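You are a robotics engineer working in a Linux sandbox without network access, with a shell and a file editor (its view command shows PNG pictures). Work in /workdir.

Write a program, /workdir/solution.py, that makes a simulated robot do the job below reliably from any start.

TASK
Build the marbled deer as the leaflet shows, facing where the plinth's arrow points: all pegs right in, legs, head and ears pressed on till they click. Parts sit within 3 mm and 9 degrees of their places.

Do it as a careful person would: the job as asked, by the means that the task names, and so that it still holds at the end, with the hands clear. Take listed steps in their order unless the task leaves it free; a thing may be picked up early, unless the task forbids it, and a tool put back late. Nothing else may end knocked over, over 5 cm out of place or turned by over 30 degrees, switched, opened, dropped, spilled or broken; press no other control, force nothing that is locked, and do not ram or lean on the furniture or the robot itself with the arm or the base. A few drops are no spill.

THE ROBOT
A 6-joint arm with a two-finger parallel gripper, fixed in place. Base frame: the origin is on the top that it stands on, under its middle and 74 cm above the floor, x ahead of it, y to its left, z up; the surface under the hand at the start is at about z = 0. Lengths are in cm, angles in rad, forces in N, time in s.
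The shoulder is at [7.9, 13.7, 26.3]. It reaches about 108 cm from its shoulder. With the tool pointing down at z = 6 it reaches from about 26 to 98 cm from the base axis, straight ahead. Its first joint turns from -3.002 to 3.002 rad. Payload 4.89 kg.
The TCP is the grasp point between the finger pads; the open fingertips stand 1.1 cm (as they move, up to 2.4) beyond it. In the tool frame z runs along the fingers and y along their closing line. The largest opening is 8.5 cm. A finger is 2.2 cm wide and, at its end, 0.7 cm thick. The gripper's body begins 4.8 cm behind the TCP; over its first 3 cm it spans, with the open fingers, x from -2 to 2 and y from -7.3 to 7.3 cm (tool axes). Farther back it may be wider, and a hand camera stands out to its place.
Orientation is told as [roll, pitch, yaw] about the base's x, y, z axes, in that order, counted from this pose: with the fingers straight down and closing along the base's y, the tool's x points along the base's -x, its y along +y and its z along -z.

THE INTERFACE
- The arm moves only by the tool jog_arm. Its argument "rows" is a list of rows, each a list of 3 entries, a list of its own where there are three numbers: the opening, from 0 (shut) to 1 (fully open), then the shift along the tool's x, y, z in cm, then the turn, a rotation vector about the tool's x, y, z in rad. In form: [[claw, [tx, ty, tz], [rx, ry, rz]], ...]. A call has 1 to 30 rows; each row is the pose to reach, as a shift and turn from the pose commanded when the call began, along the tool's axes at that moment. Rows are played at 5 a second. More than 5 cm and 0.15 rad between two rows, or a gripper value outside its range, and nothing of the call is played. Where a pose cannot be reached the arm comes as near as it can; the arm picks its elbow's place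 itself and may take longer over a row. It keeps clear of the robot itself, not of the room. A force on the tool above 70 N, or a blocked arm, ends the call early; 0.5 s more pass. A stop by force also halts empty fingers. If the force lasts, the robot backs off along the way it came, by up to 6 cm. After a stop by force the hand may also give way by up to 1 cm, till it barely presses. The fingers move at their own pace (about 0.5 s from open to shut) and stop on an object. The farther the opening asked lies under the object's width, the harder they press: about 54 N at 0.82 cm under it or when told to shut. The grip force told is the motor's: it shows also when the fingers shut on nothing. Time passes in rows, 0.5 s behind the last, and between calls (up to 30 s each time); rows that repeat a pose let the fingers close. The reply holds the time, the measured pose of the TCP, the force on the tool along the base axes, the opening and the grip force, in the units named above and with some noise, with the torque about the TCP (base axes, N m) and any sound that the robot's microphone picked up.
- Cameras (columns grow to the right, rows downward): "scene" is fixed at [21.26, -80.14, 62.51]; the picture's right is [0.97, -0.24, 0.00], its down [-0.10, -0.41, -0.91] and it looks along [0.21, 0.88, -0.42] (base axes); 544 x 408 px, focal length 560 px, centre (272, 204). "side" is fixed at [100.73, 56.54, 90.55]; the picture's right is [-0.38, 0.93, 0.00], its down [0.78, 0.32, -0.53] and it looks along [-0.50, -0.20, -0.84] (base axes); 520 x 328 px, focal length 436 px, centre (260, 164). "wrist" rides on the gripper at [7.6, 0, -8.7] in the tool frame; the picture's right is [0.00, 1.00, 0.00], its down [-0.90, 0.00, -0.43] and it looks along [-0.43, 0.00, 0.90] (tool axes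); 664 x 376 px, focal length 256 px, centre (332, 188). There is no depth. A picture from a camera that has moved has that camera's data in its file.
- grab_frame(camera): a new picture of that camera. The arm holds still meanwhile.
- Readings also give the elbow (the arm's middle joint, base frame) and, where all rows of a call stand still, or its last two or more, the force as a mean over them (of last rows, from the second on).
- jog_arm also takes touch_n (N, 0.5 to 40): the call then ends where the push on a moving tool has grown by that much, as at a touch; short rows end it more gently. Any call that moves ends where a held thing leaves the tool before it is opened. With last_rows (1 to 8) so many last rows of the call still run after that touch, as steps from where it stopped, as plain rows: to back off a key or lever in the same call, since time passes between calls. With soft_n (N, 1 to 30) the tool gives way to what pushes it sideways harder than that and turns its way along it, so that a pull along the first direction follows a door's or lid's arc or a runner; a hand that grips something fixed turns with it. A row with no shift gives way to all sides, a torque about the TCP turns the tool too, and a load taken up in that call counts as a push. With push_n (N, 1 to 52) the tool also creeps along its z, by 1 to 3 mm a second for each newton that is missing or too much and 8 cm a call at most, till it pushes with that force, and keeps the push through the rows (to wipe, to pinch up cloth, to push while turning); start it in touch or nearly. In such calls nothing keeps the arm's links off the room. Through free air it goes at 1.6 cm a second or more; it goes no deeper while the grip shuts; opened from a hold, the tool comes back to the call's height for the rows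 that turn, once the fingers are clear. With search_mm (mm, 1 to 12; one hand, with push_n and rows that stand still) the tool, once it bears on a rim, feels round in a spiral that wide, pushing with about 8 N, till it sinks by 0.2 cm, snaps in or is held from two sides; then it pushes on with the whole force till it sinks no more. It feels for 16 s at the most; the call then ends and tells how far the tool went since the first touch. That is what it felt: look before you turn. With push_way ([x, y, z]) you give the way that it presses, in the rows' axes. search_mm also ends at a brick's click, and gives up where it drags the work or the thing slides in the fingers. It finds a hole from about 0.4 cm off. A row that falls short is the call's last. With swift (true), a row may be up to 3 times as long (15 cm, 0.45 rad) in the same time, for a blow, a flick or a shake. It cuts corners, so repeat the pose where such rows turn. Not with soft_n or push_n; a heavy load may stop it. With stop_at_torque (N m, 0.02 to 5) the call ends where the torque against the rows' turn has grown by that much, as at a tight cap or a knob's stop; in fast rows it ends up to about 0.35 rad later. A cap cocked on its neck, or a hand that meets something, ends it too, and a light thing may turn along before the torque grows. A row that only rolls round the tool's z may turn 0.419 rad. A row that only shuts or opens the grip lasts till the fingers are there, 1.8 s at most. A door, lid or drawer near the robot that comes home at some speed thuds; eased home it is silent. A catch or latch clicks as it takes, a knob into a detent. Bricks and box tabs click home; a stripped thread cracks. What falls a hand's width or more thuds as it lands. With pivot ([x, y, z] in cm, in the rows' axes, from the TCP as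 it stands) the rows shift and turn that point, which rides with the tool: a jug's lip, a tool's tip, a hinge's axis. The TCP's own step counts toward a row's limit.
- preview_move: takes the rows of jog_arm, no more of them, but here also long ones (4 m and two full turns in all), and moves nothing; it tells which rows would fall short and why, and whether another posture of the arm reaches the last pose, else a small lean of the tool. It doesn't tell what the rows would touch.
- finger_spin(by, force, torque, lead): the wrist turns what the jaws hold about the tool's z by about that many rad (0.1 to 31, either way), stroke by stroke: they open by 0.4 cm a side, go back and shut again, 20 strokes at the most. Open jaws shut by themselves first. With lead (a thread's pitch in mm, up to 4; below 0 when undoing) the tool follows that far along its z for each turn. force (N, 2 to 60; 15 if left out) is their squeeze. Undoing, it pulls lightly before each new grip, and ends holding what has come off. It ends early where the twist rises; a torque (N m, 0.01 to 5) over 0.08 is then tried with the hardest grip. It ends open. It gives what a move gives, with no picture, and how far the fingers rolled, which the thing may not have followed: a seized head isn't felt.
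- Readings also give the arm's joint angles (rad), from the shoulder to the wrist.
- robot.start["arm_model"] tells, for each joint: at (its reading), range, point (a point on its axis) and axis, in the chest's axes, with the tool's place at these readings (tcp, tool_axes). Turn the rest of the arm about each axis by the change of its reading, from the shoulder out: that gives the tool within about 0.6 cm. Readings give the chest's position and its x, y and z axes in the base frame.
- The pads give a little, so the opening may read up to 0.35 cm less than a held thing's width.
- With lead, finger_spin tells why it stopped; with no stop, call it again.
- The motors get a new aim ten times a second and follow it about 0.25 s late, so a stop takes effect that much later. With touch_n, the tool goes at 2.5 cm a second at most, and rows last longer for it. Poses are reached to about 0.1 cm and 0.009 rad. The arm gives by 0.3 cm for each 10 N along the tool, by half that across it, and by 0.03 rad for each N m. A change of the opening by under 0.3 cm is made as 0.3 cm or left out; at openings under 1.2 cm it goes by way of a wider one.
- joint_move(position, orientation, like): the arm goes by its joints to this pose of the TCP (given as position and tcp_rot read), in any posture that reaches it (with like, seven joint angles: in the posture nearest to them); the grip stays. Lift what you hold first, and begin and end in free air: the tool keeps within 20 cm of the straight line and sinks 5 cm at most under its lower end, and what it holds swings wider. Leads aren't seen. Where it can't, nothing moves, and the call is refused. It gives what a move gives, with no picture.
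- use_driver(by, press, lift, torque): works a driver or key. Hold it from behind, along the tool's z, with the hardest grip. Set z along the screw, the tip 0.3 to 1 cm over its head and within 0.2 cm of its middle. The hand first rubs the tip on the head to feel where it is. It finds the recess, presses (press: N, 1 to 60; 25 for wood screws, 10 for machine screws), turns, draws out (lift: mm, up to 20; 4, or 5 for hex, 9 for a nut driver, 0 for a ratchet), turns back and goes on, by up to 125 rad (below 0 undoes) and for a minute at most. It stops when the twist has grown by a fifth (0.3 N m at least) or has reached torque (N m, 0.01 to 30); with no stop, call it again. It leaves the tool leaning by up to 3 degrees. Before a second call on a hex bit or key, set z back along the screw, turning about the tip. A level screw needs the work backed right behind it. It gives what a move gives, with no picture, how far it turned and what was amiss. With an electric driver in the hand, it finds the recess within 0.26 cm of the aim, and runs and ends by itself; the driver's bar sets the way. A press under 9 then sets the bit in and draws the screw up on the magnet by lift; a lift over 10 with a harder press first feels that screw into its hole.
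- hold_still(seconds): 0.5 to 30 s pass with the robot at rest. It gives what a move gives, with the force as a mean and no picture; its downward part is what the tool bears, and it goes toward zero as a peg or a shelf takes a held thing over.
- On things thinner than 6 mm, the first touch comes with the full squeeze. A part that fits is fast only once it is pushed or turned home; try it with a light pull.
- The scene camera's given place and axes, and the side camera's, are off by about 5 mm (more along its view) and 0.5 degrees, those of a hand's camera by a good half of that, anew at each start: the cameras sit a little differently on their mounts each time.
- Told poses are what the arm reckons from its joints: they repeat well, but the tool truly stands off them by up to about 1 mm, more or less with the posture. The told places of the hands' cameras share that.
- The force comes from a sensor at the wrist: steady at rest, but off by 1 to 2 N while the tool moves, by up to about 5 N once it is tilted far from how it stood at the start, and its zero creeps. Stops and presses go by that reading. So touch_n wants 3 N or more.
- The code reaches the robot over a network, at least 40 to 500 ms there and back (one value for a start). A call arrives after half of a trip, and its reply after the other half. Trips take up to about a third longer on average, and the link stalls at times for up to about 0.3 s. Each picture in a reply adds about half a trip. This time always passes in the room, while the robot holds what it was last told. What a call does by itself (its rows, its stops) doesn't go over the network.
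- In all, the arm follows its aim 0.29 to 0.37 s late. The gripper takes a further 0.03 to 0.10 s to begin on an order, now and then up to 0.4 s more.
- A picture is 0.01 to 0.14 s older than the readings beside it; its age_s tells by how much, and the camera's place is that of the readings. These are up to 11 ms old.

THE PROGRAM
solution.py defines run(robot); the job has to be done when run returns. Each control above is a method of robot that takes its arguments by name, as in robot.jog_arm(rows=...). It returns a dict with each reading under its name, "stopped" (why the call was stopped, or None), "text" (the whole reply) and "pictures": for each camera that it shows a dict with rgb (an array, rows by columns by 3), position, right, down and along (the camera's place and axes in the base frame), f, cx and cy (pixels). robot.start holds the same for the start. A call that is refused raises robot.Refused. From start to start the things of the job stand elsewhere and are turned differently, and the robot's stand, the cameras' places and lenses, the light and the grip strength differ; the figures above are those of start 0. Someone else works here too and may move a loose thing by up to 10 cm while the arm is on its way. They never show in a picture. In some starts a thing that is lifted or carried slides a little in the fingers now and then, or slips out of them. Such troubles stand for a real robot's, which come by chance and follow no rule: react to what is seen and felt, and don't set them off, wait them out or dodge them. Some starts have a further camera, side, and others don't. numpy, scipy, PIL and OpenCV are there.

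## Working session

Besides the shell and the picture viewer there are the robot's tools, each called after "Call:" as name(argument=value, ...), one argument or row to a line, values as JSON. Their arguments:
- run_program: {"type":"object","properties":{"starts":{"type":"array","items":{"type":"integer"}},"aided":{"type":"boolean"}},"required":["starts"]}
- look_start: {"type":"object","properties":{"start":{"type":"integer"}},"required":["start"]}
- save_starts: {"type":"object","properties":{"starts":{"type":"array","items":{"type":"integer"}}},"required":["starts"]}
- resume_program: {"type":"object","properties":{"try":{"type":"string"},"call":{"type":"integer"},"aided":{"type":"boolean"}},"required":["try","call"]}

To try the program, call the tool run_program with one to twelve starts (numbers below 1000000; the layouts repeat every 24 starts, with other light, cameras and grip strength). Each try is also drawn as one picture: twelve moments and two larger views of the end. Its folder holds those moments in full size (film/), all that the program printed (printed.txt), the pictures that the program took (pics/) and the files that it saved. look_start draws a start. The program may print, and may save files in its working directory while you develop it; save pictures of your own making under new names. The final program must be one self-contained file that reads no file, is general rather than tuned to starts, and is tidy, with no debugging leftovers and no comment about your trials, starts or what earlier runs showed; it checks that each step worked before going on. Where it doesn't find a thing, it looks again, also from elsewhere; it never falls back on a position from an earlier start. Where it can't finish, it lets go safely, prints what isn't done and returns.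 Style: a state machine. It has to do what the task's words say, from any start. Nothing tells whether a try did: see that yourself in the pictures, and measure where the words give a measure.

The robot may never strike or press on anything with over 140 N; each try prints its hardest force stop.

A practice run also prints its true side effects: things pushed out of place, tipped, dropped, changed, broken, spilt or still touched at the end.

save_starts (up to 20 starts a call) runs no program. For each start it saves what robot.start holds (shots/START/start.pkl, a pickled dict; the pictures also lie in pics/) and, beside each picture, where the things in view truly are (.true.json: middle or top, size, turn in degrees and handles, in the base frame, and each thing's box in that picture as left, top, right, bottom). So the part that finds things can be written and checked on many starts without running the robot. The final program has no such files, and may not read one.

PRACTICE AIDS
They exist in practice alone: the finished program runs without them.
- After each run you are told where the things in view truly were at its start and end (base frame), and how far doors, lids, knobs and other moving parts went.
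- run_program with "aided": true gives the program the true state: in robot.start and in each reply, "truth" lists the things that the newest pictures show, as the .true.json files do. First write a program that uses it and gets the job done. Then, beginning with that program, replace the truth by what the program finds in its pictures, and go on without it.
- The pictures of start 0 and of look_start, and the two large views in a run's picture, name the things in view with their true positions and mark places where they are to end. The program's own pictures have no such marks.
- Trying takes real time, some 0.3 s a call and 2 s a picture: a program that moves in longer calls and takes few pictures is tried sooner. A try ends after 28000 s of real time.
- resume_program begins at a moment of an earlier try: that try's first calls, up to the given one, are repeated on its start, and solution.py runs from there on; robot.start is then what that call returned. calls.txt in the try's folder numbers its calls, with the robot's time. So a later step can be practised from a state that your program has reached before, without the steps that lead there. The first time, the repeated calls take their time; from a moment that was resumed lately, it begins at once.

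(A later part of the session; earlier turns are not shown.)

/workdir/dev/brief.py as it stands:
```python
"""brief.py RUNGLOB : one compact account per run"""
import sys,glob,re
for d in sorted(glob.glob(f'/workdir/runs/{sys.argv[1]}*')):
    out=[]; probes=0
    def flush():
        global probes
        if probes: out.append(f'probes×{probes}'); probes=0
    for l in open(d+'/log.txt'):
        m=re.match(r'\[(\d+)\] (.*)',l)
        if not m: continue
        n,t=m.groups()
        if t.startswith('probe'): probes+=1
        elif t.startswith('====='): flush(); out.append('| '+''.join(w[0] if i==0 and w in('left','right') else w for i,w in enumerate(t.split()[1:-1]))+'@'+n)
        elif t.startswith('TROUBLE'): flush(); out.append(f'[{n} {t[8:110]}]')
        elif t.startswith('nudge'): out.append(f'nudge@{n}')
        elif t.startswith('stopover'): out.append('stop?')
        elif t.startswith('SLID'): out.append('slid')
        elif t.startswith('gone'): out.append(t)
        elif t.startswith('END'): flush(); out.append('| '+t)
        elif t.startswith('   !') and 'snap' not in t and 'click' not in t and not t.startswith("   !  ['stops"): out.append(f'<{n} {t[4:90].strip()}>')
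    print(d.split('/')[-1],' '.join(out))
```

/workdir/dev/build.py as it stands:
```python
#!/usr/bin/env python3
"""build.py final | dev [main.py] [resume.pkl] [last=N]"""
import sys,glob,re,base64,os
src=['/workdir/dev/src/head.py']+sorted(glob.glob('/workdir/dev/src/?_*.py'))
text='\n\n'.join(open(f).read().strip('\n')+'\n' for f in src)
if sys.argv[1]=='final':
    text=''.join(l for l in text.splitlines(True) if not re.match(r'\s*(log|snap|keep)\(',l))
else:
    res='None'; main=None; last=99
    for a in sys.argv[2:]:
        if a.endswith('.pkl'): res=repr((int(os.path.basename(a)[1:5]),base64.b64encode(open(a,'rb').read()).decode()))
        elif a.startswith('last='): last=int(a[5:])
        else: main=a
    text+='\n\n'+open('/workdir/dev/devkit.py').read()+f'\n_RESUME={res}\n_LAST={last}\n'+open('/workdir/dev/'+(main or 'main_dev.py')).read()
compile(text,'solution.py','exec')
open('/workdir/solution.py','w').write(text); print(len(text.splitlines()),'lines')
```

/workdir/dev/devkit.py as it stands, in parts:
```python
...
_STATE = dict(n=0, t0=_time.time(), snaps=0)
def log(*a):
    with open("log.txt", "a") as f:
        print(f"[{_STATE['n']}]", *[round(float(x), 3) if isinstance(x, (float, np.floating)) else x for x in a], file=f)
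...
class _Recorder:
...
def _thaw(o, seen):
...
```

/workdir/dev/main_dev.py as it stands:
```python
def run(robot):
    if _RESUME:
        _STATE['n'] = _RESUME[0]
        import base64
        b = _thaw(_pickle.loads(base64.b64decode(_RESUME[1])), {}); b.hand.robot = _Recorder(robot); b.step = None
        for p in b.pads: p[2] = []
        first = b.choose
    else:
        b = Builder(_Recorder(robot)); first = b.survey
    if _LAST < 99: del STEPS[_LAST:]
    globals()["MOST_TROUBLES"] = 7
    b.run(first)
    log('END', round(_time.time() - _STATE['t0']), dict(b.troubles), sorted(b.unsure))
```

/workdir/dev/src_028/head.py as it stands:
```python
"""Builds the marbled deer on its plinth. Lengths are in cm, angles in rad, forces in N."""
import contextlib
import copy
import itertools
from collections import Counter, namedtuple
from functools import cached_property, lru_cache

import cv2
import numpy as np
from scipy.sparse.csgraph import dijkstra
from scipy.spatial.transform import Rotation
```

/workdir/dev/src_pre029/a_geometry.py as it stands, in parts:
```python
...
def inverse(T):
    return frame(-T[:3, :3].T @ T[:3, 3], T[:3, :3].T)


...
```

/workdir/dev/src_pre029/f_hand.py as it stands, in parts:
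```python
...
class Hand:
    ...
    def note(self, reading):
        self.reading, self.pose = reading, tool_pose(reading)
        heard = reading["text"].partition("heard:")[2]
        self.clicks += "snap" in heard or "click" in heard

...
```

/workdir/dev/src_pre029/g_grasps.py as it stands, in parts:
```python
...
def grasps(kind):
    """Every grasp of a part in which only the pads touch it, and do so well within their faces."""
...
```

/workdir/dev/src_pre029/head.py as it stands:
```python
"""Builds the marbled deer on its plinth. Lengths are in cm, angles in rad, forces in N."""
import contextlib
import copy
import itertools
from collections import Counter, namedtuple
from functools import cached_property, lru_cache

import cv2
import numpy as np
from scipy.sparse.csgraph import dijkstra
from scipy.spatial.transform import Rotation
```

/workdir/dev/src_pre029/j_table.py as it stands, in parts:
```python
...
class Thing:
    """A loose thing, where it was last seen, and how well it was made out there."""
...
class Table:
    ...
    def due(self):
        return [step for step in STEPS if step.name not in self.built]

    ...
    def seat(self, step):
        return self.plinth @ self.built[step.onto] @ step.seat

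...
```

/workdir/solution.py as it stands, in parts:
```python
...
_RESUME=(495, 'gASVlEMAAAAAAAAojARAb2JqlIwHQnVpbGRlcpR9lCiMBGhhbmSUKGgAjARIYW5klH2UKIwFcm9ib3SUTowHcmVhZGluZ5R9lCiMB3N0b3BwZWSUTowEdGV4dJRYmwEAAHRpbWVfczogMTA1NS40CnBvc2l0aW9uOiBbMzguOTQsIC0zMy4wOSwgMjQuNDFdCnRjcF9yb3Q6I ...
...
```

```bash
cd /workdir; cat > dev/main_x.py <<'EOF'
def run(robot):
    import base64
    _STATE['n'] = 528
    b = _thaw(_pickle.loads(base64.b64decode(_RESUME[1])), {}); b.hand.robot = _Recorder(robot)
    for p in b.pads: p[2] = []
    hand, table = b.hand, b.table
    hand.note(robot.start); hand.aim = hand.pose; hand.opening = 0.2
    b.step = table.due()[0]; b.grips[b.step.name] += 1
    part = [t for t in table.things if t.kind == 'left ear'][0]; table.things.remove(part)
    b.grasp = [g for g in grasps('left ear') if g.width < 1.5][0]
    b.held = Thing('left ear', inverse(hand.pose) @ table.seat(b.step))
    globals()["MOST_TROUBLES"] = 7
    b.run(b.recover)
    log('END', round(_time.time() - _STATE['t0']), dict(b.troubles), sorted(b.unsure))
EOF
python3 dev/build.py dev main_x.py runs/028_start136/k0495_left_ear.pkl; awk -F'[][]' '$2>=505 && $2<=531' runs/028_start136/log.txt | cut -c1-160; awk -F'[][]' '$2>=524 && $2<=531' runs/028_start136/calls.log | cut -c1-200
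```

```text
2800 lines
[505] before grip 0.977 68.0 [ 0.058 -0.002  0.057]
[509] touched down -0.075
[512] gripped -0.099
[514] in hand 0.759 0.858 0.083 [-0.05 -0.01 -0.03 -0.    0.01  0.  ] [-0.09  0.   -0.02 -0.01  0.01  0.02]
[521] in hand 0.708 0.761 0.04 [-0.05  0.01 -0.03  0.01  0.01  0.01] [-0.08  0.02 -0.02  0.01  0.01  0.02]
[521] deer 0.841 566.0 [ 0.066  0.116 -0.037 -0.001  0.002  0.002]
[524] in hand 0.548 0.611 0.054 [-0.04  0.   -0.02  0.01  0.01  0.  ] [-0.07  0.02 -0.02  0.01  0.02  0.02]
[524] deer 0.843 685.0 [ 0.056  0.115 -0.054 -0.     0.003  0.002]
[528]    ! stopped in row 3: the held thing left the tool; the commanded pose is now the me []
[528] TROUBLE insert the part slipped out of the fingers
[525] t=1129.2 jog_arm 1  p=[42.57, -39.67, 23.81] F=[-0.3, -1.8, 1.4] M=[0.09, -0.13, -0.2] w=2.0 g=56.5  
[526] t=1130.6 jog_arm 3  p=[42.56, -39.67, 23.82] F=[-0.25, -1.77, 1.46] M=[0.08, -0.12, -0.2] w=2.0 g=56.4  
[527] t=1135.2 jog_arm 22 {'touch_n': 4} p=[42.58, -39.7, 22.58] F=[-0.7, -2.0, 2.4] M=[0.1, -0.12, -0.21] w=2.0 g=56.8 stopped in row 19: the force on the tool changed by as much  
[528] t=1136.5 jog_arm 3  p=[42.6, -39.69, 22.57] F=[-0.49, -2.03, 2.0] M=[0.12, -0.14, -0.24] w=1.12 g=0.0 stopped in row 3: the held thing left the tool; the commande 
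[529] t=1138.6 jog_arm 6  p=[42.59, -39.69, 22.55] F=[-0.47, -2.06, 1.55] M=[0.1, -0.12, -0.24] w=2.88 g=0.1  
[530] t=1139.8 jog_arm 2  p=[42.59, -39.69, 22.55] F=[-0.54, -2.11, 1.54] M=[0.12, -0.14, -0.23] w=2.88 g=0.0  
[531] t=1142.0 jog_arm 7  p=[45.85, -38.14, 24.32] F=[-0.9, -2.0, 1.1] M=[0.08, -0.12, -0.22] w=2.88 g=0.0  
```

```bash
cd /workdir; sed -i 's/hand.opening = 0.2/hand.opening = 1.1/; s/if g.width < 1.5\]/if 2.0 < g.width < 2.2]/' dev/main_x.py; python3 dev/build.py dev main_x.py runs/028_start136/k0495_left_ear.pkl
```

```text
2800 lines
```

Call:
resume_program(
  try="028_start136",
  call=528,
)

```text
start 136: the program ran to its end; ended at 2157 s after 463 calls; force stops 1, the hardest at 70 N; side effects: none; picture: runs/030_start136/film.png
truly, at the start (base frame, cm): deer plinth middle [37.8, -37.7, 1.6], turned -49.0 degrees; deer body middle [21.5, -30.4, 4.6], turned 137.0 degrees; bell collar middle [18.9, -12.5, 0.6], turned 59.0 degrees; deer antler middle [58.1, -48.3, 4.3], turned -45.0 degrees; deer arm middle [60.6, -39.5, 2.7], turned 56.0 degrees; deer antler middle [61.3, -51.5, 4.3], turned 135.0 degrees; deer arm middle [59.8, -71.1, 2.7], turned -97.0 degrees; deer muzzle middle [78.7, -49.7, 1.3], turned -10.0 degrees; deer tail middle [44.5, -27.9, 1.0], turned 175.0 degrees; deer leg middle [27.8, -53.7, 1.6], turned 164.0 degrees; deer leg middle [19.9, -45.1, 1.6], turned -19.0 degrees; deer head middle [31.1, -18.9, 3.4], turned 99.0 degrees; deer ear middle [51.6, -38.9, 0.5], turned 134.0 degrees; deer ear middle [68.1, -66.1, 0.5], turned 179.0 degrees; parts block middle [57.4, -52.2, 1.2], turned -45.0 degrees; leaflet middle [51.6, -12.0, 13.3], turned -38.0 degrees
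truly, at the end (base frame, cm): deer plinth middle [37.8, -37.7, 1.6], turned -49.0 degrees; deer body middle [37.7, -37.7, 10.6], turned -49.0 degrees; bell collar middle [37.4, -38.0, 13.2], turned -49.0 degrees; deer antler middle [39.0, -39.3, 22.6], turned -51.0 degrees; deer arm middle [40.6, -41.2, 8.9], turned -56.0 degrees; deer antler middle [36.5, -36.1, 22.6], turned 129.0 degrees; deer arm middle [34.9, -34.3, 8.9], turned 131.0 degrees; deer muzzle middle [35.2, -39.8, 16.1], turned -51.0 degrees; deer tail middle [40.2, -35.5, 8.1], turned -48.0 degrees; deer leg middle [38.8, -39.6, 4.5], turned -48.0 degrees; deer leg middle [36.0, -36.5, 4.5], turned -49.0 degrees; deer head middle [37.8, -37.7, 16.9], turned -51.0 degrees; deer ear middle [35.1, -34.4, 21.1], turned -52.0 degrees; deer ear middle [40.3, -41.1, 21.1], turned -56.0 degrees; leaflet middle [51.6, -12.0, 13.3], turned -38.0 degrees
right ear: the right ear is no longer in the fingers
right ear: the fingers did not close on the right ear as they should
right ear: the fingers did not close on the right ear as they should
The deer is built.
```

```bash
cd /workdir; python3 dev/brief.py 030; grep -E "round deer|ON AFTER|NOT ON|CHECK|touch [0-9]|push |TROUBLE|in hand|   !|gripped|grasp |spot" runs/030*/log.txt | cut -c1-150 | head -80
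```

```text
030_start136 | rarm@587 stop? | rear@655 [674 pick the right ear is no longer in the fingers] stop? <724 stopped in row 7: the force on the tool passed its limit at 70 N (the readings a ['st> [725 pick the fingers did not close on the right ear as they should] gone right ear stop? <775 stopped in row 8: the force on the tool changed by as much as was asked; the com ['st> [778 pick the fingers did not close on the right ear as they should] gone right ear stop? <827 stopped in row 10: the force on the tool changed by as much as was asked; the co ['st> <845 stopped in row 18: the force on the tool changed by as much as was asked; the co ['st> | lantler@855 slid <883 stopped in row 23: the force on the tool changed by as much as was asked; the co ['st> | rantler@891 <920 stopped in row 22: the force on the tool changed by as much as was asked; the co ['st> | muzzle@931 | END 952 {'collar': 1, 'right ear': 3} []
[551] round deer 0.706 0.069 0.057
[551] CHECK right ear 0.078 293.0 [ 0.007 -0.016 -0.006  0.     0.    -0.002] deer 0.686
[551] NOT ON right ear
[551] CHECK left ear 0.9 336.0 [ 0.075 -0.136  0.128  0.013 -0.008 -0.067] deer 0.708
[551] CHECK tail 0.938 85.0 [-0.222 -0.015 -0.223 -0.084 -0.015  0.019] deer 0.693
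[551] CHECK right arm 0.022 183.0 [ 0.017  0.019  0.037 -0.014 -0.014 -0.007] deer 0.728
[551] NOT ON right arm
[551] CHECK left arm 0.94 218.0 [-0.035  0.032 -0.129 -0.012  0.053 -0.044] deer 0.718
[564] spot blue [ 30. -25.   2.] [('arm', 0.81, -0.0), ('arm', 0.75, -0.0)]
[568] CHECK left ear 0.966 71.0 [ 0.128 -0.192 -0.025 -0.009 -0.026 -0.095] deer 0.683
[570] grasp 0.0 width 1.222 line [0. 1. 0.] along [ 0.  0. -1.] lean 0.024
[575] gripped -0.022
[578] touch 4 -0.007 [ 0.069 -0.041  0.25 ]
[579] push 20 -0.137
[580]    !  ['heard: snap']
[580] push 30 -0.276
[587] CHECK left ear 0.853 137.0 [ 0.069 -0.061 -0.111 -0.005  0.011 -0.103] deer 0.768
[595] grasp 6.1 width 2.354 line [0.9 0.3 0. ] along [-0.3  0.8 -0.5] lean 0.571
[603] gripped -0.194
[605] in hand 0.875 0.91 0.019 [-0.01 -0.   -0.   -0.01  0.01  0.04] [-0.01  0.    0.   -0.01  0.02  0.04]
[609] in hand 0.924 0.929 0.01 [-0.    0.   -0.   -0.    0.01  0.03] [ 0.01  0.   -0.02 -0.    0.01  0.04]
[623] grasp 1.4 width 2.624 line [0. 1. 0.] along [-0.5  0.  -0.9] lean 0.523
[629] gripped -0.064
[631] in hand 0.873 0.919 0.042 [ 0.02  0.02  0.02  0.03 -0.01  0.01] [-0.01  0.01  0.01  0.03 -0.05  0.01]
[638] in hand 0.932 0.932 -0.002 [ 0.03  0.02  0.02  0.03 -0.01  0.01] [ 0.01  0.02  0.    0.03 -0.04  0.01]
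[642] in hand 0.933 0.935 0.004 [ 0.03  0.02  0.02  0.03 -0.01  0.01] [-0.    0.02  0.    0.03 -0.05  0.01]
[647] touch 3.5 -0.074 [ 0.341 -0.343  0.188]
[655] CHECK right arm 0.887 157.0 [-0.262  0.225 -0.268  0.027  0.105  0.018] deer 0.764
[664] grasp 5.2 width 2.099 line [ 0.7 -0.1  0.7] along [ 0.5 -0.6 -0.6] lean 0.938
[672] gripped -0.099
[674] TROUBLE pick the right ear is no longer in the fingers
[699] round deer 0.774 0.036 0.002
[699] CHECK right ear 0.117 298.0 [ 0.     0.02   0.004 -0.002  0.003  0.005] deer 0.779
[699] NOT ON right ear
[699] CHECK tail 0.894 96.0 [-0.188  0.005 -0.237 -0.077 -0.007  0.054] deer 0.789
[699] CHECK right arm 0.914 203.0 [-0.164  0.151 -0.205  0.003  0.066  0.029] deer 0.775
[699] CHECK left arm 0.938 199.0 [-0.001 -0.014 -0.167 -0.021  0.047 -0.012] deer 0.776
[709] spot blue [ 39. -60.   1.] [('right ear', 0.73, 0.0), ('right ear', 0.49, 0.1)]
[718] grasp 7.5 width 2.099 line [ 0.7 -0.1  0.7] along [ 0.3 -0.9 -0.4] lean 0.582
[724]    ! stopped in row 7: the force on the tool passed its limit at 70 N (the readings a ['stops so far: 1, the hardest at 70 N']
[725]    !  ['stops so far: 1, the hardest at 70 N']
[725] gripped -0.979
[725] TROUBLE pick the fingers did not close on the right ear as they should
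[726]    !  ['stops so far: 1, the hardest at 70 N']
[727]    !  ['stops so far: 1, the hardest at 70 N']
[728]    !  ['stops so far: 1, the hardest at 70 N']
[730]    !  ['stops so far: 1, the hardest at 70 N']
[732]    !  ['stops so far: 1, the hardest at 70 N']
[733]    !  ['stops so far: 1, the hardest at 70 N']
[736]    !  ['stops so far: 1, the hardest at 70 N']
[737]    !  ['stops so far: 1, the hardest at 70 N']
[740]    !  ['stops so far: 1, the hardest at 70 N']
[741]    !  ['stops so far: 1, the hardest at 70 N']
[744]    !  ['stops so far: 1, the hardest at 70 N']
[745]    !  ['stops so far: 1, the hardest at 70 N']
[746]    !  ['stops so far: 1, the hardest at 70 N']
[747]    !  ['stops so far: 1, the hardest at 70 N']
[750]    !  ['stops so far: 1, the hardest at 70 N']
[751] round deer 0.769 0.065 0.002
[751] CHECK right ear 0.115 296.0 [-0.022  0.017  0.    -0.003  0.    -0.005] deer 0.773
[751] NOT ON right ear
[751] CHECK tail 0.874 97.0 [-0.179  0.031 -0.241 -0.054 -0.012  0.046] deer 0.783
[751] CHECK right arm 0.884 202.0 [-0.183  0.149 -0.227  0.008  0.073  0.01 ] deer 0.768
[751] CHECK left arm 0.934 201.0 [ 0.01   0.001 -0.153 -0.016  0.048 -0.039] deer 0.771
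[753]    !  ['stops so far: 1, the hardest at 70 N']
[756]    !  ['stops so far: 1, the hardest at 70 N']
[757]    !  ['stops so far: 1, the hardest at 70 N']
[760]    !  ['stops so far: 1, the hardest at 70 N']
[761] spot blue [ 40. -60.   1.] [('right ear', 0.74, 0.1), ('right ear', 0.57, 0.4)]
[763]    !  ['stops so far: 1, the hardest at 70 N']
[766]    !  ['stops so far: 1, the hardest at 70 N']
[769]    !  ['stops so far: 1, the hardest at 70 N']
[770]    !  ['stops so far: 1, the hardest at 70 N']
[770] grasp 9.9 width 2.099 line [ 0.7 -0.1  0.7] along [ 0.5 -0.6 -0.6] lean 0.931
[772]    !  ['stops so far: 1, the hardest at 70 N']
[773]    !  ['stops so far: 1, the hardest at 70 N']
[774]    !  ['stops so far: 1, the hardest at 70 N']
[775]    ! stopped in row 8: the force on the tool changed by as much as was asked; the com ['stops so far: 1, the hardest at 70 N']
[776]    !  ['stops so far: 1, the hardest at 70 N']
[777]    !  ['stops so far: 1, the hardest at 70 N']
```

```bash
cd /workdir; grep -v "stops so far" runs/030*/log.txt | awk -F'[][]' '$2>=660' | grep -E "round deer|CHECK|TROUBLE|gripped|grasp |stopover|inspect|touched|met some" | cut -c1-150 | tail -48; awk -F'[][]' '$2>=668 && $2<=674 || $2>=721 && $2<=725 || $2>=774 && $2<=778' runs/030*/calls.log | cut -c1-150
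```

```text
[715] stopover 7.535 10.617 [0.16 0.98 0.07 0.67]
[718] grasp 7.5 width 2.099 line [ 0.7 -0.1  0.7] along [ 0.3 -0.9 -0.4] lean 0.582
[722] touched down -0.048
[725] gripped -0.979
[725] TROUBLE pick the fingers did not close on the right ear as they should
[751] round deer 0.769 0.065 0.002
[751] CHECK right ear 0.115 296.0 [-0.022  0.017  0.    -0.003  0.    -0.005] deer 0.773
[751] CHECK tail 0.874 97.0 [-0.179  0.031 -0.241 -0.054 -0.012  0.046] deer 0.783
[751] CHECK right arm 0.884 202.0 [-0.183  0.149 -0.227  0.008  0.073  0.01 ] deer 0.768
[751] CHECK left arm 0.934 201.0 [ 0.01   0.001 -0.153 -0.016  0.048 -0.039] deer 0.771
[767] inspect right ear 0.897 [0.17 0.98 0.07 0.58] [('right ear', 0.48, -0.1)]
[767] stopover 9.889 13.899 [0.17 0.98 0.07 0.67]
[770] grasp 9.9 width 2.099 line [ 0.7 -0.1  0.7] along [ 0.5 -0.6 -0.6] lean 0.931
[775] touched down -0.035
[778] gripped -0.939
[778] TROUBLE pick the fingers did not close on the right ear as they should
[803] round deer 0.763 0.051 0.002
[803] CHECK right ear 0.103 295.0 [-0.005  0.012 -0.02  -0.    -0.001  0.002] deer 0.768
[803] CHECK tail 0.888 97.0 [-0.193  0.003 -0.243 -0.073 -0.012  0.034] deer 0.777
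[803] CHECK right arm 0.926 201.0 [-0.153  0.138 -0.191  0.003  0.066  0.05 ] deer 0.759
[803] CHECK left arm 0.921 198.0 [-0.003 -0.018 -0.174 -0.022  0.05  -0.016] deer 0.767
[819] inspect right ear 0.805 [ 0.14 -0.99  0.06  0.56] [('right ear', 0.51, -0.1)]
[819] stopover 8.345 12.304 [ 0.14 -0.99  0.06  0.69]
[822] grasp 8.3 width 2.099 line [-0.7 -0.1 -0.7] along [-0.1  1.  -0.1] lean 0.052
[827] touched down -0.055
[830] gripped -0.099
[855] CHECK right ear 0.852 174.0 [-0.05   0.008 -0.012  0.002 -0.004 -0.024] deer 0.688
[861] inspect antler 0.753 [0.   0.   1.   1.89] [('antler', 0.31, 1.0)]
[863] grasp 0.0 width 0.95 line [0. 1. 0.] along [ 0.  0. -1.] lean 0.005
[868] gripped 0.04
[891] CHECK left antler 0.769 230.0 [ 0.008  0.002 -0.037 -0.004 -0.005 -0.019] deer 0.76
[897] inspect antler 0.767 [ 0.   -0.    1.    1.95] [('antler', 0.39, 1.0)]
[900] grasp 0.0 width 0.95 line [-0. -1. -0.] along [ 0.  0. -1.] lean 0.004
[905] gripped 0.04
[928] CHECK right antler 0.725 202.0 [-0.005 -0.055 -0.06  -0.    -0.005 -0.005] deer 0.731
[931] CHECK right antler 0.766 335.0 [ 0.003 -0.082 -0.025  0.    -0.001 -0.006] deer 0.74
[937] inspect muzzle 0.728 [-0.    0.    1.   -0.02] [('muzzle', 0.71, -1.0)]
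[942] inspect muzzle 0.764 [-0.   -0.    1.   -0.03] [('muzzle', 0.73, -1.0)]
[945] grasp 1.8 width 3.639 line [1. 0. 0.] along [ 0.   0.2 -1. ] lean 0.173
[951] gripped -0.129
[974] CHECK muzzle 0.949 145.0 [-0.012 -0.01  -0.128 -0.008 -0.009 -0.008] deer 0.769
[989] round deer 0.791 0.027 0.022
[989] CHECK left arm 0.921 192.0 [-0.059 -0.031 -0.183 -0.024  0.064 -0.013] deer 0.789
[989] CHECK right arm 0.887 192.0 [-0.119  0.206 -0.178  0.011  0.064  0.006] deer 0.796
[989] CHECK tail 0.901 85.0 [-0.216 -0.    -0.23  -0.06  -0.     0.045] deer 0.808
[989] CHECK left antler 0.846 324.0 [ 0.027  0.039 -0.026  0.     0.001 -0.01 ] deer 0.81
[989] CHECK right antler 0.867 326.0 [ 0.009  0.014 -0.033  0.014 -0.003  0.018] deer 0.81
[989] CHECK muzzle 0.93 135.0 [-0.028  0.041 -0.139  0.012  0.035  0.006] deer 0.81
[668] t=1439.2 jog_arm 16 {'touch_n': 6} p=[37.72, -64.19, 2.67] F=[1.6, -2.7, -0.6] M=[0.23, 0.1, 0.46] w=3.28 g=0.0  
[669] t=1441.6 jog_arm 9 {'touch_n': 3} p=[37.72, -64.2, 2.32] F=[1.7, -2.8, 0.1] M=[0.26, 0.12, 0.49] w=3.28 g=0.1 stopped in row 8: the force on the
[670] t=1442.7 jog_arm 1  p=[37.72, -64.2, 2.33] F=[1.7, -2.7, 0.0] M=[0.24, 0.14, 0.49] w=3.28 g=0.0  
[671] t=1445.7 jog_arm 7  p=[37.69, -64.2, 2.37] F=[1.59, -2.37, 0.22] M=[0.2, 0.11, 0.42] w=2.0 g=57.1  
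[672] t=1446.9 jog_arm 2  p=[37.69, -64.21, 2.37] F=[1.57, -2.17, 0.57] M=[0.21, 0.14, 0.45] w=2.0 g=56.2  
[673] t=1448.9 jog_arm 6  p=[37.68, -64.17, 5.39] F=[1.7, -2.4, -1.0] M=[0.24, 0.08, 0.43] w=1.16 g=16.1  
[721] t=1560.4 jog_arm 15 {'touch_n': 6} p=[37.89, -60.43, 2.96] F=[0.6, -1.7, -0.8] M=[0.24, 0.05, 0.18] w=3.32 g=0.0  
[722] t=1563.0 jog_arm 9 {'touch_n': 3} p=[37.88, -60.41, 2.63] F=[0.6, -1.6, -0.4] M=[0.27, 0.04, 0.17] w=3.32 g=0.1 stopped in row 9: the force on t
[723] t=1564.0 jog_arm 1  p=[37.89, -60.41, 2.74] F=[1.0, -1.6, -0.9] M=[0.24, 0.08, 0.19] w=3.32 g=0.2  
[724] t=1566.5 jog_arm 7  p=[37.83, -60.39, 2.84] F=[0.65, -1.53, -0.31] M=[0.25, -0.02, 0.14] w=1.12 g=8.1 stopped in row 7: the force on the tool pa
[725] t=1567.7 jog_arm 2  p=[37.81, -60.39, 2.84] F=[1.05, -1.6, -0.8] M=[0.27, 0.02, 0.16] w=1.12 g=8.0  ['stops so far: 1, the hardest at 70 N']
[774] t=1683.3 jog_arm 16 {'touch_n': 6} p=[38.28, -60.69, 2.63] F=[1.1, -3.0, -0.4] M=[0.25, 0.09, 0.43] w=3.36 g=0.1  ['stops so far: 1, the hardest
[775] t=1685.6 jog_arm 8 {'touch_n': 3} p=[38.29, -60.68, 2.36] F=[1.6, -2.6, 0.4] M=[0.21, 0.15, 0.44] w=3.36 g=0.0 stopped in row 8: the force on th
[776] t=1686.6 jog_arm 1  p=[38.29, -60.68, 2.36] F=[1.8, -2.7, 0.2] M=[0.22, 0.15, 0.47] w=3.36 g=0.1  ['stops so far: 1, the hardest at 70 N']
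[777] t=1689.1 jog_arm 7  p=[38.28, -60.68, 2.36] F=[1.18, -2.82, 0.35] M=[0.24, 0.09, 0.43] w=1.16 g=16.2  ['stops so far: 1, the hardest at 70 N']
[778] t=1690.3 jog_arm 2  p=[38.27, -60.69, 2.37] F=[1.16, -3.02, -0.2] M=[0.24, 0.11, 0.44] w=1.16 g=16.7  ['stops so far: 1, the hardest at 70 N']
```

```bash
cd /workdir; cat dev/src/g_grasps.py
```

```text
# ---------------------------------------------------------------- grasps

# hand: the hand's pose in the part's axes; width: the part's width between the pads; centre: the point between them;
# flush: whether the pads lie on flat faces
Grasp = namedtuple("Grasp", "hand width centre flush cost")
PICK_PLAY, RELEASE_PLAY, SHOVE_WIDTH = 1.2, 0.8, 0.8
MOST_LEAN = 1.05
SPARE = 4.0


def pinches(kind):
    """The ways to pinch a part: a point in the pinched solid (None for the whole part), the closing line, and a cost."""
    def fan(point, axis, angles, cost):
        return [(point, turn(axis * np.radians(a)) @ (Y if axis is X else X), cost) for a in angles]

    if kind == "leg":
        return [((0, 0, 2.7), Y, 0), ((0, 0, 2.4), X, 0.5), (None, Z, SPARE)] + fan((0, 0, 2.7), Z, (30, 60, 120, 150), 2)
    if kind == "body":
        return [((0, 0, 8.3), X, 0), ((0, 0, 8.3), Y, 1.5), ((0, 0, 3.2), Y, 2.5)] + fan((0, 0, 3.2), X, (-25, 25), SPARE)
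    if kind == "head":
        return [((0, 0, 3.4), Y, 0), (None, Z, SPARE)] + fan((0, 0, 3.2), X, (20, 45, 60, 75, 105, 120, 135, 160), SPARE)
    if kind == "arm":
        return ([((0, 0, 3.6), Y, 0), ((0, 0, 2.8), Y, 1), (None, Z, SPARE)] + fan((0, 0, 2.8), Z, (70, 110), 2)
                + fan((0, 0, 2.1), Z, (0, 20, 40, 140, 160), SPARE) + fan((-2.0, 0, 3.97), X, (0, 90), SPARE))
    if kind in ("muzzle", "tail"):
        middle, on_peg = ((0, 0, 1.2), (0, 2.0, 1.17)) if kind == "muzzle" else ((0, 0, 0.9), (0, -2.1, 0.97))
        return [(middle, X, 0), (middle, Z, 1), (None, Y, SPARE)] + fan(middle, Y, (25, 50, 130, 155), SPARE) + fan(on_peg, Y, (0, 90), SPARE)
    if kind == "collar":
        return [((0, 0, 0.43), X, 0), (None, Y, SPARE)] + fan((0, 0, 0.43), Z, (25, 50, 130, 155), 0.5) + [((x, 1.2, 0.43), Z, SPARE) for x in (-1.3, 1.3)]
    if kind == "antler":
        return ([((0.55, 0, 4.5), Y, 0), ((1.0, 0, 5.15), turn(Y * 0.43) @ X, 2)] + fan((0, 0, 1.9), Z, (0, 90), 1) + fan((0, 0, 1.9), Z, (25, 155), 2)
                + fan(None, Y, (0, 105), SPARE) + fan((0, 0, -0.6), Z, (0, 90), SPARE))
    side = 1 if kind == "left ear" else -1
    middle, leaf = carry(leaf_frame(side), (0, 0, 0.1)), leaf_frame(side)[:3, :3]
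    return ([(middle, Y, 0), (None, unit([side * 0.57, 0, 1]), SPARE)] + fan((0, 0, -0.6), Z, (0, 90), SPARE)
            + [(middle, leaf @ turn(Z * roll) @ X, 0.3 + abs(roll)) for roll in (0, -0.12, 0.12, -0.23, 0.23)]
            + [(middle, leaf @ turn(Z * roll) @ X, SPARE) for roll in (-1.34, 1.34)])


@lru_cache(None)
def grasps(kind):
    """Every grasp of a part in which only the pads touch it, and do so well within their faces."""
    shape, found = HULLS[kind], []
    for centre, line, cost in pinches(kind):
        points = shape.points if centre is None else min(shape.solids, key=lambda solid: solid.gap(np.array(centre))).points
        ends = [points[side * points @ line > (side * points @ line).max() - 0.003] for side in (-1, 1)]
        contacts = np.array([end.mean(0) if centre is None else np.clip(centre, end.min(0), end.max(0)) for end in ends])
        width, centre = np.ptp(points @ line), contacts.mean(0)
        flush = all(len(end) == 4 and np.median(np.ptp(end, axis=0)) > 0.6 for end in ends)
        cost += 20 * max(0.99 - unit(contacts[1] - contacts[0]) @ line, 0)
        first = Z if abs(line[2]) < 0.5 else Y
        first = unit(first - line * (first @ line))
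        hands, costs = [], []
        for angle, sign in itertools.product(np.radians(np.arange(0, 360, 10)), (1, -1)):
            z = turn(line * angle) @ first
            x = np.cross(sign * line, z)
            for depth, aside in itertools.product((0.2, 0.32, 0.44, 0.56, 0.8, 1.2), (0, -0.4, 0.4, -0.65, 0.65, -0.85, 0.85)):
                tip = centre + z * depth + x * aside
                margins = np.array([((tip - contacts) @ z).min(), 1.1 - np.abs((tip - contacts) @ x).max()])
                if margins.min() > 0.12:
                    hands.append(frame(tip - z * tip_reach(width), np.c_[x, sign * line, z]))
                    costs.append(cost + [6, 3] @ ramp(margins, 0.4, 0.0) ** 2 + 0.8 * (1.2 - depth) ** 2 + 1.8 * aside ** 2)
        if hands:
            pad, rest = (ball_gaps(placed_balls(np.array(hands), balls), balls[:, 3], shape.solids, -np.inf, 0.2) for balls in finger_balls(round(width + 0.1, 1)))
            found += [Grasp(hands[i], width, centre, flush, costs[i]) for i in np.flatnonzero((pad > -0.06) & (rest > 0.1))]
    return found


def groove_grasps(part, block):
    """The grasps from end to end of a part that lies in the block's groove, into which the fingers only just fit."""
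    to_part = inverse(part.pose) @ block.pose
    points = carry(inverse(to_part), HULLS[part.kind].points)
    width, centre = np.ptp(points[:, 0]), points[[points[:, 0].argmin(), points[:, 0].argmax()]].mean(0)
    if width > FULL_WIDTH - 0.5 or (np.abs(centre) > (14, 1.1, 2)).any():
        return []
    hands = [frame((centre[0], 0.065, 0.52 + tip_reach(width)), turn(Z * yaw) @ HAND_DOWN) for yaw in (np.pi / 2, -np.pi / 2)]
    return [Grasp(to_part @ hand, width, carry(to_part, centre), False, SPARE) for hand in hands]


def least_clearance(poses, moves, balls, solids, needed):
    """The least clearance of each pose over the moves; a pose is dropped once it has less than needed."""
    gap = np.full(len(poses), np.inf)
    for move in moves:
        some = np.flatnonzero(gap >= needed)
        if len(some):
            gap[some] = np.minimum(gap[some], clearance(move(poses[some]), balls, solids, -0.5))
    return gap


def backed_off(distance):
    return lambda poses: poses @ frame(-Z * distance)


def offset_by(shift):
    return lambda poses: frame(shift) @ poses


def grasp_costs(options, part_pose, solids, play, moves, most_lean):
    """What it costs to hold a part at that pose with each grasp, having opened by play; inf where it can't be."""
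    hands = part_pose @ np.array([g.hand for g in options])
    widths = np.round([g.width for g in options], 1)
    gap = np.full(len(options), -1.0)
    for width in set(widths):
        some = np.flatnonzero((widths == width) & (lean(hands) < most_lean) & (tip_height(hands, width) > -0.02))
        opened = min(width + play, FULL_WIDTH)
        shut = least_clearance(hands[some], [backed_off(0)] + moves, hand_balls(width), solids, 0.08)
        gap[some] = shut
        some = some[shut >= 0.08]
        gap[some] = np.minimum(gap[some], least_clearance(hands[some], map(backed_off, (0, 1.2, 2.5, 4)), hand_balls(opened), solids, 0.08))
    q = np.nan_to_num(joints(hands))
    strain = 2 * ramp(q[:, 2], 0.6, 0.2) + ramp(np.abs(q[:, 4] - np.pi / 2), 0.9, 1.25) + ramp(np.abs(q[:, 5]), 2.8, 3.0)
    return np.where(gap >= 0.08, 1.2 * lean(hands) ** 2 + 1.5 * ramp(gap, 0.5, 0.0) ** 2 + strain, np.inf)


def pick_costs(options, pose, solids):
    return grasp_costs(options, pose, solids, PICK_PLAY, [offset_by(Z * 1.5), offset_by(Z * 3)], MOST_LEAN)


def seat_costs(options, pose, step, solids, coming_in=True):
    moves = [offset_by(-pose[:3, :3] @ step.way * (step.depth + more)) for more in (0, 2)]
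    return grasp_costs(options, pose, solids, RELEASE_PLAY if coming_in else PICK_PLAY, moves * coming_in, 1.65)


def ranked(options, costs, most=None):
    """The grasps that can be, cheapest first, with their costs; of like grasps only the best."""
    best = {}
    for i in np.argsort(costs)[:np.isfinite(costs).sum()]:
        best.setdefault(options[i].hand[:3, :3].round(2).tobytes(), options[i]._replace(cost=costs[i]))
    return list(best.values())[:most]


def likeness_of(one, other):
    """2 for much the same grasp, 1 for another one along the same line, else 0."""
    axes = (one.hand[:3, :3] * other.hand[:3, :3]).sum(0)
    return (abs(axes[1]) > 0.95) * (1 + (axes[2] > 0.97))


def own_costs(options):
    return np.array([grasp.cost for grasp in options])


def overhang(options, kind, downs):
    """For each grasp and each way down in the part's axes: the hand's lean, and how far it reaches below the part."""
    hands, widths = np.array([g.hand for g in options]), np.array([g.width for g in options])
    lowest = np.zeros((len(options), len(downs)))
    for width in set(widths):
        shut, opened = hand_balls(width), hand_balls(min(width + PICK_PLAY, FULL_WIDTH))
        balls = np.r_[shut[shut[:, 3] < 0.1], opened[opened[:, 3] > 0.4] + [0, 0, 0, 0.1]]
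        lowest[widths == width] = [(carry(hand, balls[:, :3]) @ downs.T + balls[:, 3:]).max(0) for hand in hands[widths == width]]
    return np.arccos(np.clip(hands[:, :3, 2] @ downs.T, -1, 1)), lowest - (HULLS[kind].points @ downs.T).max(0)


def releases(options, kind):
    """For each grasp and each rest: what it costs to let the part go so that it comes to that rest, and the way down in which to."""
    rests, ends = settling(kind)
    leans, below = overhang(options, kind, DOWNS)
    safety = np.where(ends[:, None] != ends, BETWEEN, np.pi).min(1)
    costs = 1.2 * leans ** 2 + 2.5 * BETWEEN[np.arange(len(ends)), np.take(rests, ends)] + 6 * ramp(safety, 0.4, 0.1) + 4 * np.maximum(below, 0)
    costs[(leans > MOST_LEAN - 0.01) | (below > 0.8)] = np.inf
    costs = np.stack([np.where(ends == rest, costs, np.inf) for rest in range(len(rests))], 1)
    return costs.min(2), costs.argmin(2)


def onward_costs(options, kind, to_seat):
    """For each rest: the cost of getting the part from there to its seat, and the grasps that do it in one go."""
    leans, below = overhang(options, kind, DOWNS[settling(kind)[0]])
    picks = np.where((leans < MOST_LEAN) & (below < 0.02), own_costs(options)[:, None] + 1.2 * leans ** 2, np.inf).T
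    costs, hops = (picks + to_seat).min(1), np.full((len(picks), len(picks)), np.inf)
    for rest, pick in enumerate(picks):
        firsts = ranked(options, pick, 150)
        if firsts:
            hops[rest] = 3 + (own_costs(firsts)[:, None] + releases(firsts, kind)[0]).min(0)
    for _ in range(3):
        costs = np.minimum(costs, (hops + costs).min(1))
    return costs, [ranked(options, np.where(np.isfinite(pick), pick + to_seat, np.inf), 25) for pick in picks]


def stopover(part, options, to_pick, to_seat, spots, solids):
    """Where to set a part down for a new grasp: the cost, that pose, and the grasps that take it there."""
    kind, best = part.kind, (np.inf, None, [])
    firsts = ranked(options, own_costs(options) + to_pick, 200)
    if not firsts:
        return best
    onward, seconds = onward_costs(options, kind, to_seat)
    costs, downs = releases(firsts, kind)
    totals = own_costs(firsts)[:, None] + costs + onward
    for rest in np.argsort(totals.min(0))[:3]:
        for first in np.argsort(totals[:, rest])[:12:4]:
            if totals[first, rest] >= best[0]:
                continue
            down, now = DOWNS[downs[first, rest]], -part.pose[2, :3]
            down = now if down @ now > 0.95 and underside(kind, part.pose) < 0.25 else down
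            release = on_table(kind, levelled(down), max(overhang([firsts[first]], kind, down[None])[1].max(), 0))
            rested = on_table(kind, levelled(release[:3, :3] @ DOWNS[settling(kind)[0][rest]]) @ release[:3, :3])
            for spot, yaw in itertools.product(spots, np.radians(np.arange(0, 360, 45))):
                place = frame(spot, Z * yaw)
                there = own_costs(firsts) + pick_costs(firsts, place @ release, solids)
                total = totals[first, rest] + there[first] - firsts[first].cost
                if total < best[0]:
                    total += min(pick_costs(seconds[rest], place @ rested, solids).min(), 4) if seconds[rest] else 0
                    best = min(best, (total, place @ release, ranked(firsts, there)), key=lambda plan: plan[0])
    return best


def pokes(place, way):
    """Poses of the shut hand in which the edge of its fingertips that leads along a level way is at a place, best first."""
    hands, across = [], np.cross(Z, way)
    for yaw, tilt, roll in itertools.product((0, -0.4, 0.4, -0.8, 0.8), (0.6, 0.9, 0.35, 1.2), np.arange(4) * np.pi / 2):
        R = turn(Z * yaw) @ turn(-across * tilt) @ np.c_[way, -across, -Z] @ turn(Z * roll)
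        hands.append(frame(place - R @ (np.sign((way @ R).round(3)) * (1.1, 0.7, tip_reach(0))), R))
    return np.array(hands)


def roominess(place, width, solids):
    """The share of a choice of ways in which the hand, opened to that width, can come at a place."""
    turns = [turn(Z * yaw) @ turn(0.5 * tilt) @ HAND_DOWN for yaw in np.arange(8) * np.pi / 4 for tilt in (0 * X, X, -X, Y, -Y)]
    hands = np.array([frame(place - R[:, 2] * tip_reach(width), R) for R in turns])
    return np.mean(clearance(hands, hand_balls(width), solids, -5) > 0.2)


def shoves(part, solids, later, home):
    """Ways to push a part to where it has more room among the later solids, best first: the hand's pose behind it, and the shift."""
    points = carry(part.pose, np.concatenate([solid.points[::1 + len(solid.points) // 60] for solid in part.shape.solids]))
    level, bulk = max(underside(part.kind, part.pose), 0), part.solids[0].middle
    near = [solid for solid in solids + STAND if solid.gap(bulk) < 30 and solid.points[:, 2].max() > level + 0.5]

    def room(where):
        return min([solid.gap(where).min() for solid in near], default=np.inf)

    plans, least = [], min(room(points), 0.1) - 0.12
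    for way in turn(np.radians(np.arange(0, 360, 10))[:, None] * Z) @ X:
        free = list(itertools.takewhile(lambda length: room(points + way * length) > least, range(1, 14)))
        for length in free[2::2]:
            end = bulk + way * length
            worth = 0.5 * min(room(points + way * length), 3) + 5 * roominess(end * [1, 1, 0] + Z, min(1.6 * part.shape.radius, 8), later)
            plans.append((0.08 * length + 0.02 * np.linalg.norm(end - home) - worth, way, length))
    for _, way, length in sorted(plans, key=lambda plan: plan[0]):
        across, hands, costs = np.cross(Z, way), [], []
        behind = bulk + way * (((points - bulk) @ way).min() - 2.1)
        for x, pitch, roll in itertools.product((way, -way, across, -across), np.linspace(-0.6, 0.6, 5), np.linspace(-0.6, 0.6, 7)):
            R = turn(way * roll) @ turn(across * pitch) @ np.c_[x, np.cross(x, Z), -Z]
            T = frame(behind - R[:, 2] * tip_reach(SHOVE_WIDTH), R)
            for aside in np.linspace(-1, 1, 5):
                hands.append(shifted(T, across * aside + Z * (level + 0.15 - tip_height(T, SHOVE_WIDTH))))
                costs.append(abs(pitch) + 2 * abs(roll) + abs(aside) + 0.5 * abs(x @ across))
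        hands, shift, balls = np.array(hands), way * (length + 1.0), hand_balls(SHOVE_WIDTH)
        gaps = least_clearance(hands, map(backed_off, (0, 2, 4)), balls, solids + part.solids, 0.1)
        gaps = np.minimum(gaps, least_clearance(hands, [offset_by(shift * share) for share in np.linspace(1, 0, 2 * length + 2)], balls, solids, 0.1))
        if gaps.max() >= 0.1:
            yield hands[np.argmin(np.where(gaps >= 0.1, costs + 2 * ramp(gaps, 0.6, 0.1), np.inf))], shift
```

```bash
cd /workdir; python3 dev/build.py dev; rm -rf dev/src_pre029; cp -r dev/src dev/src_031
```

```text
2799 lines
```

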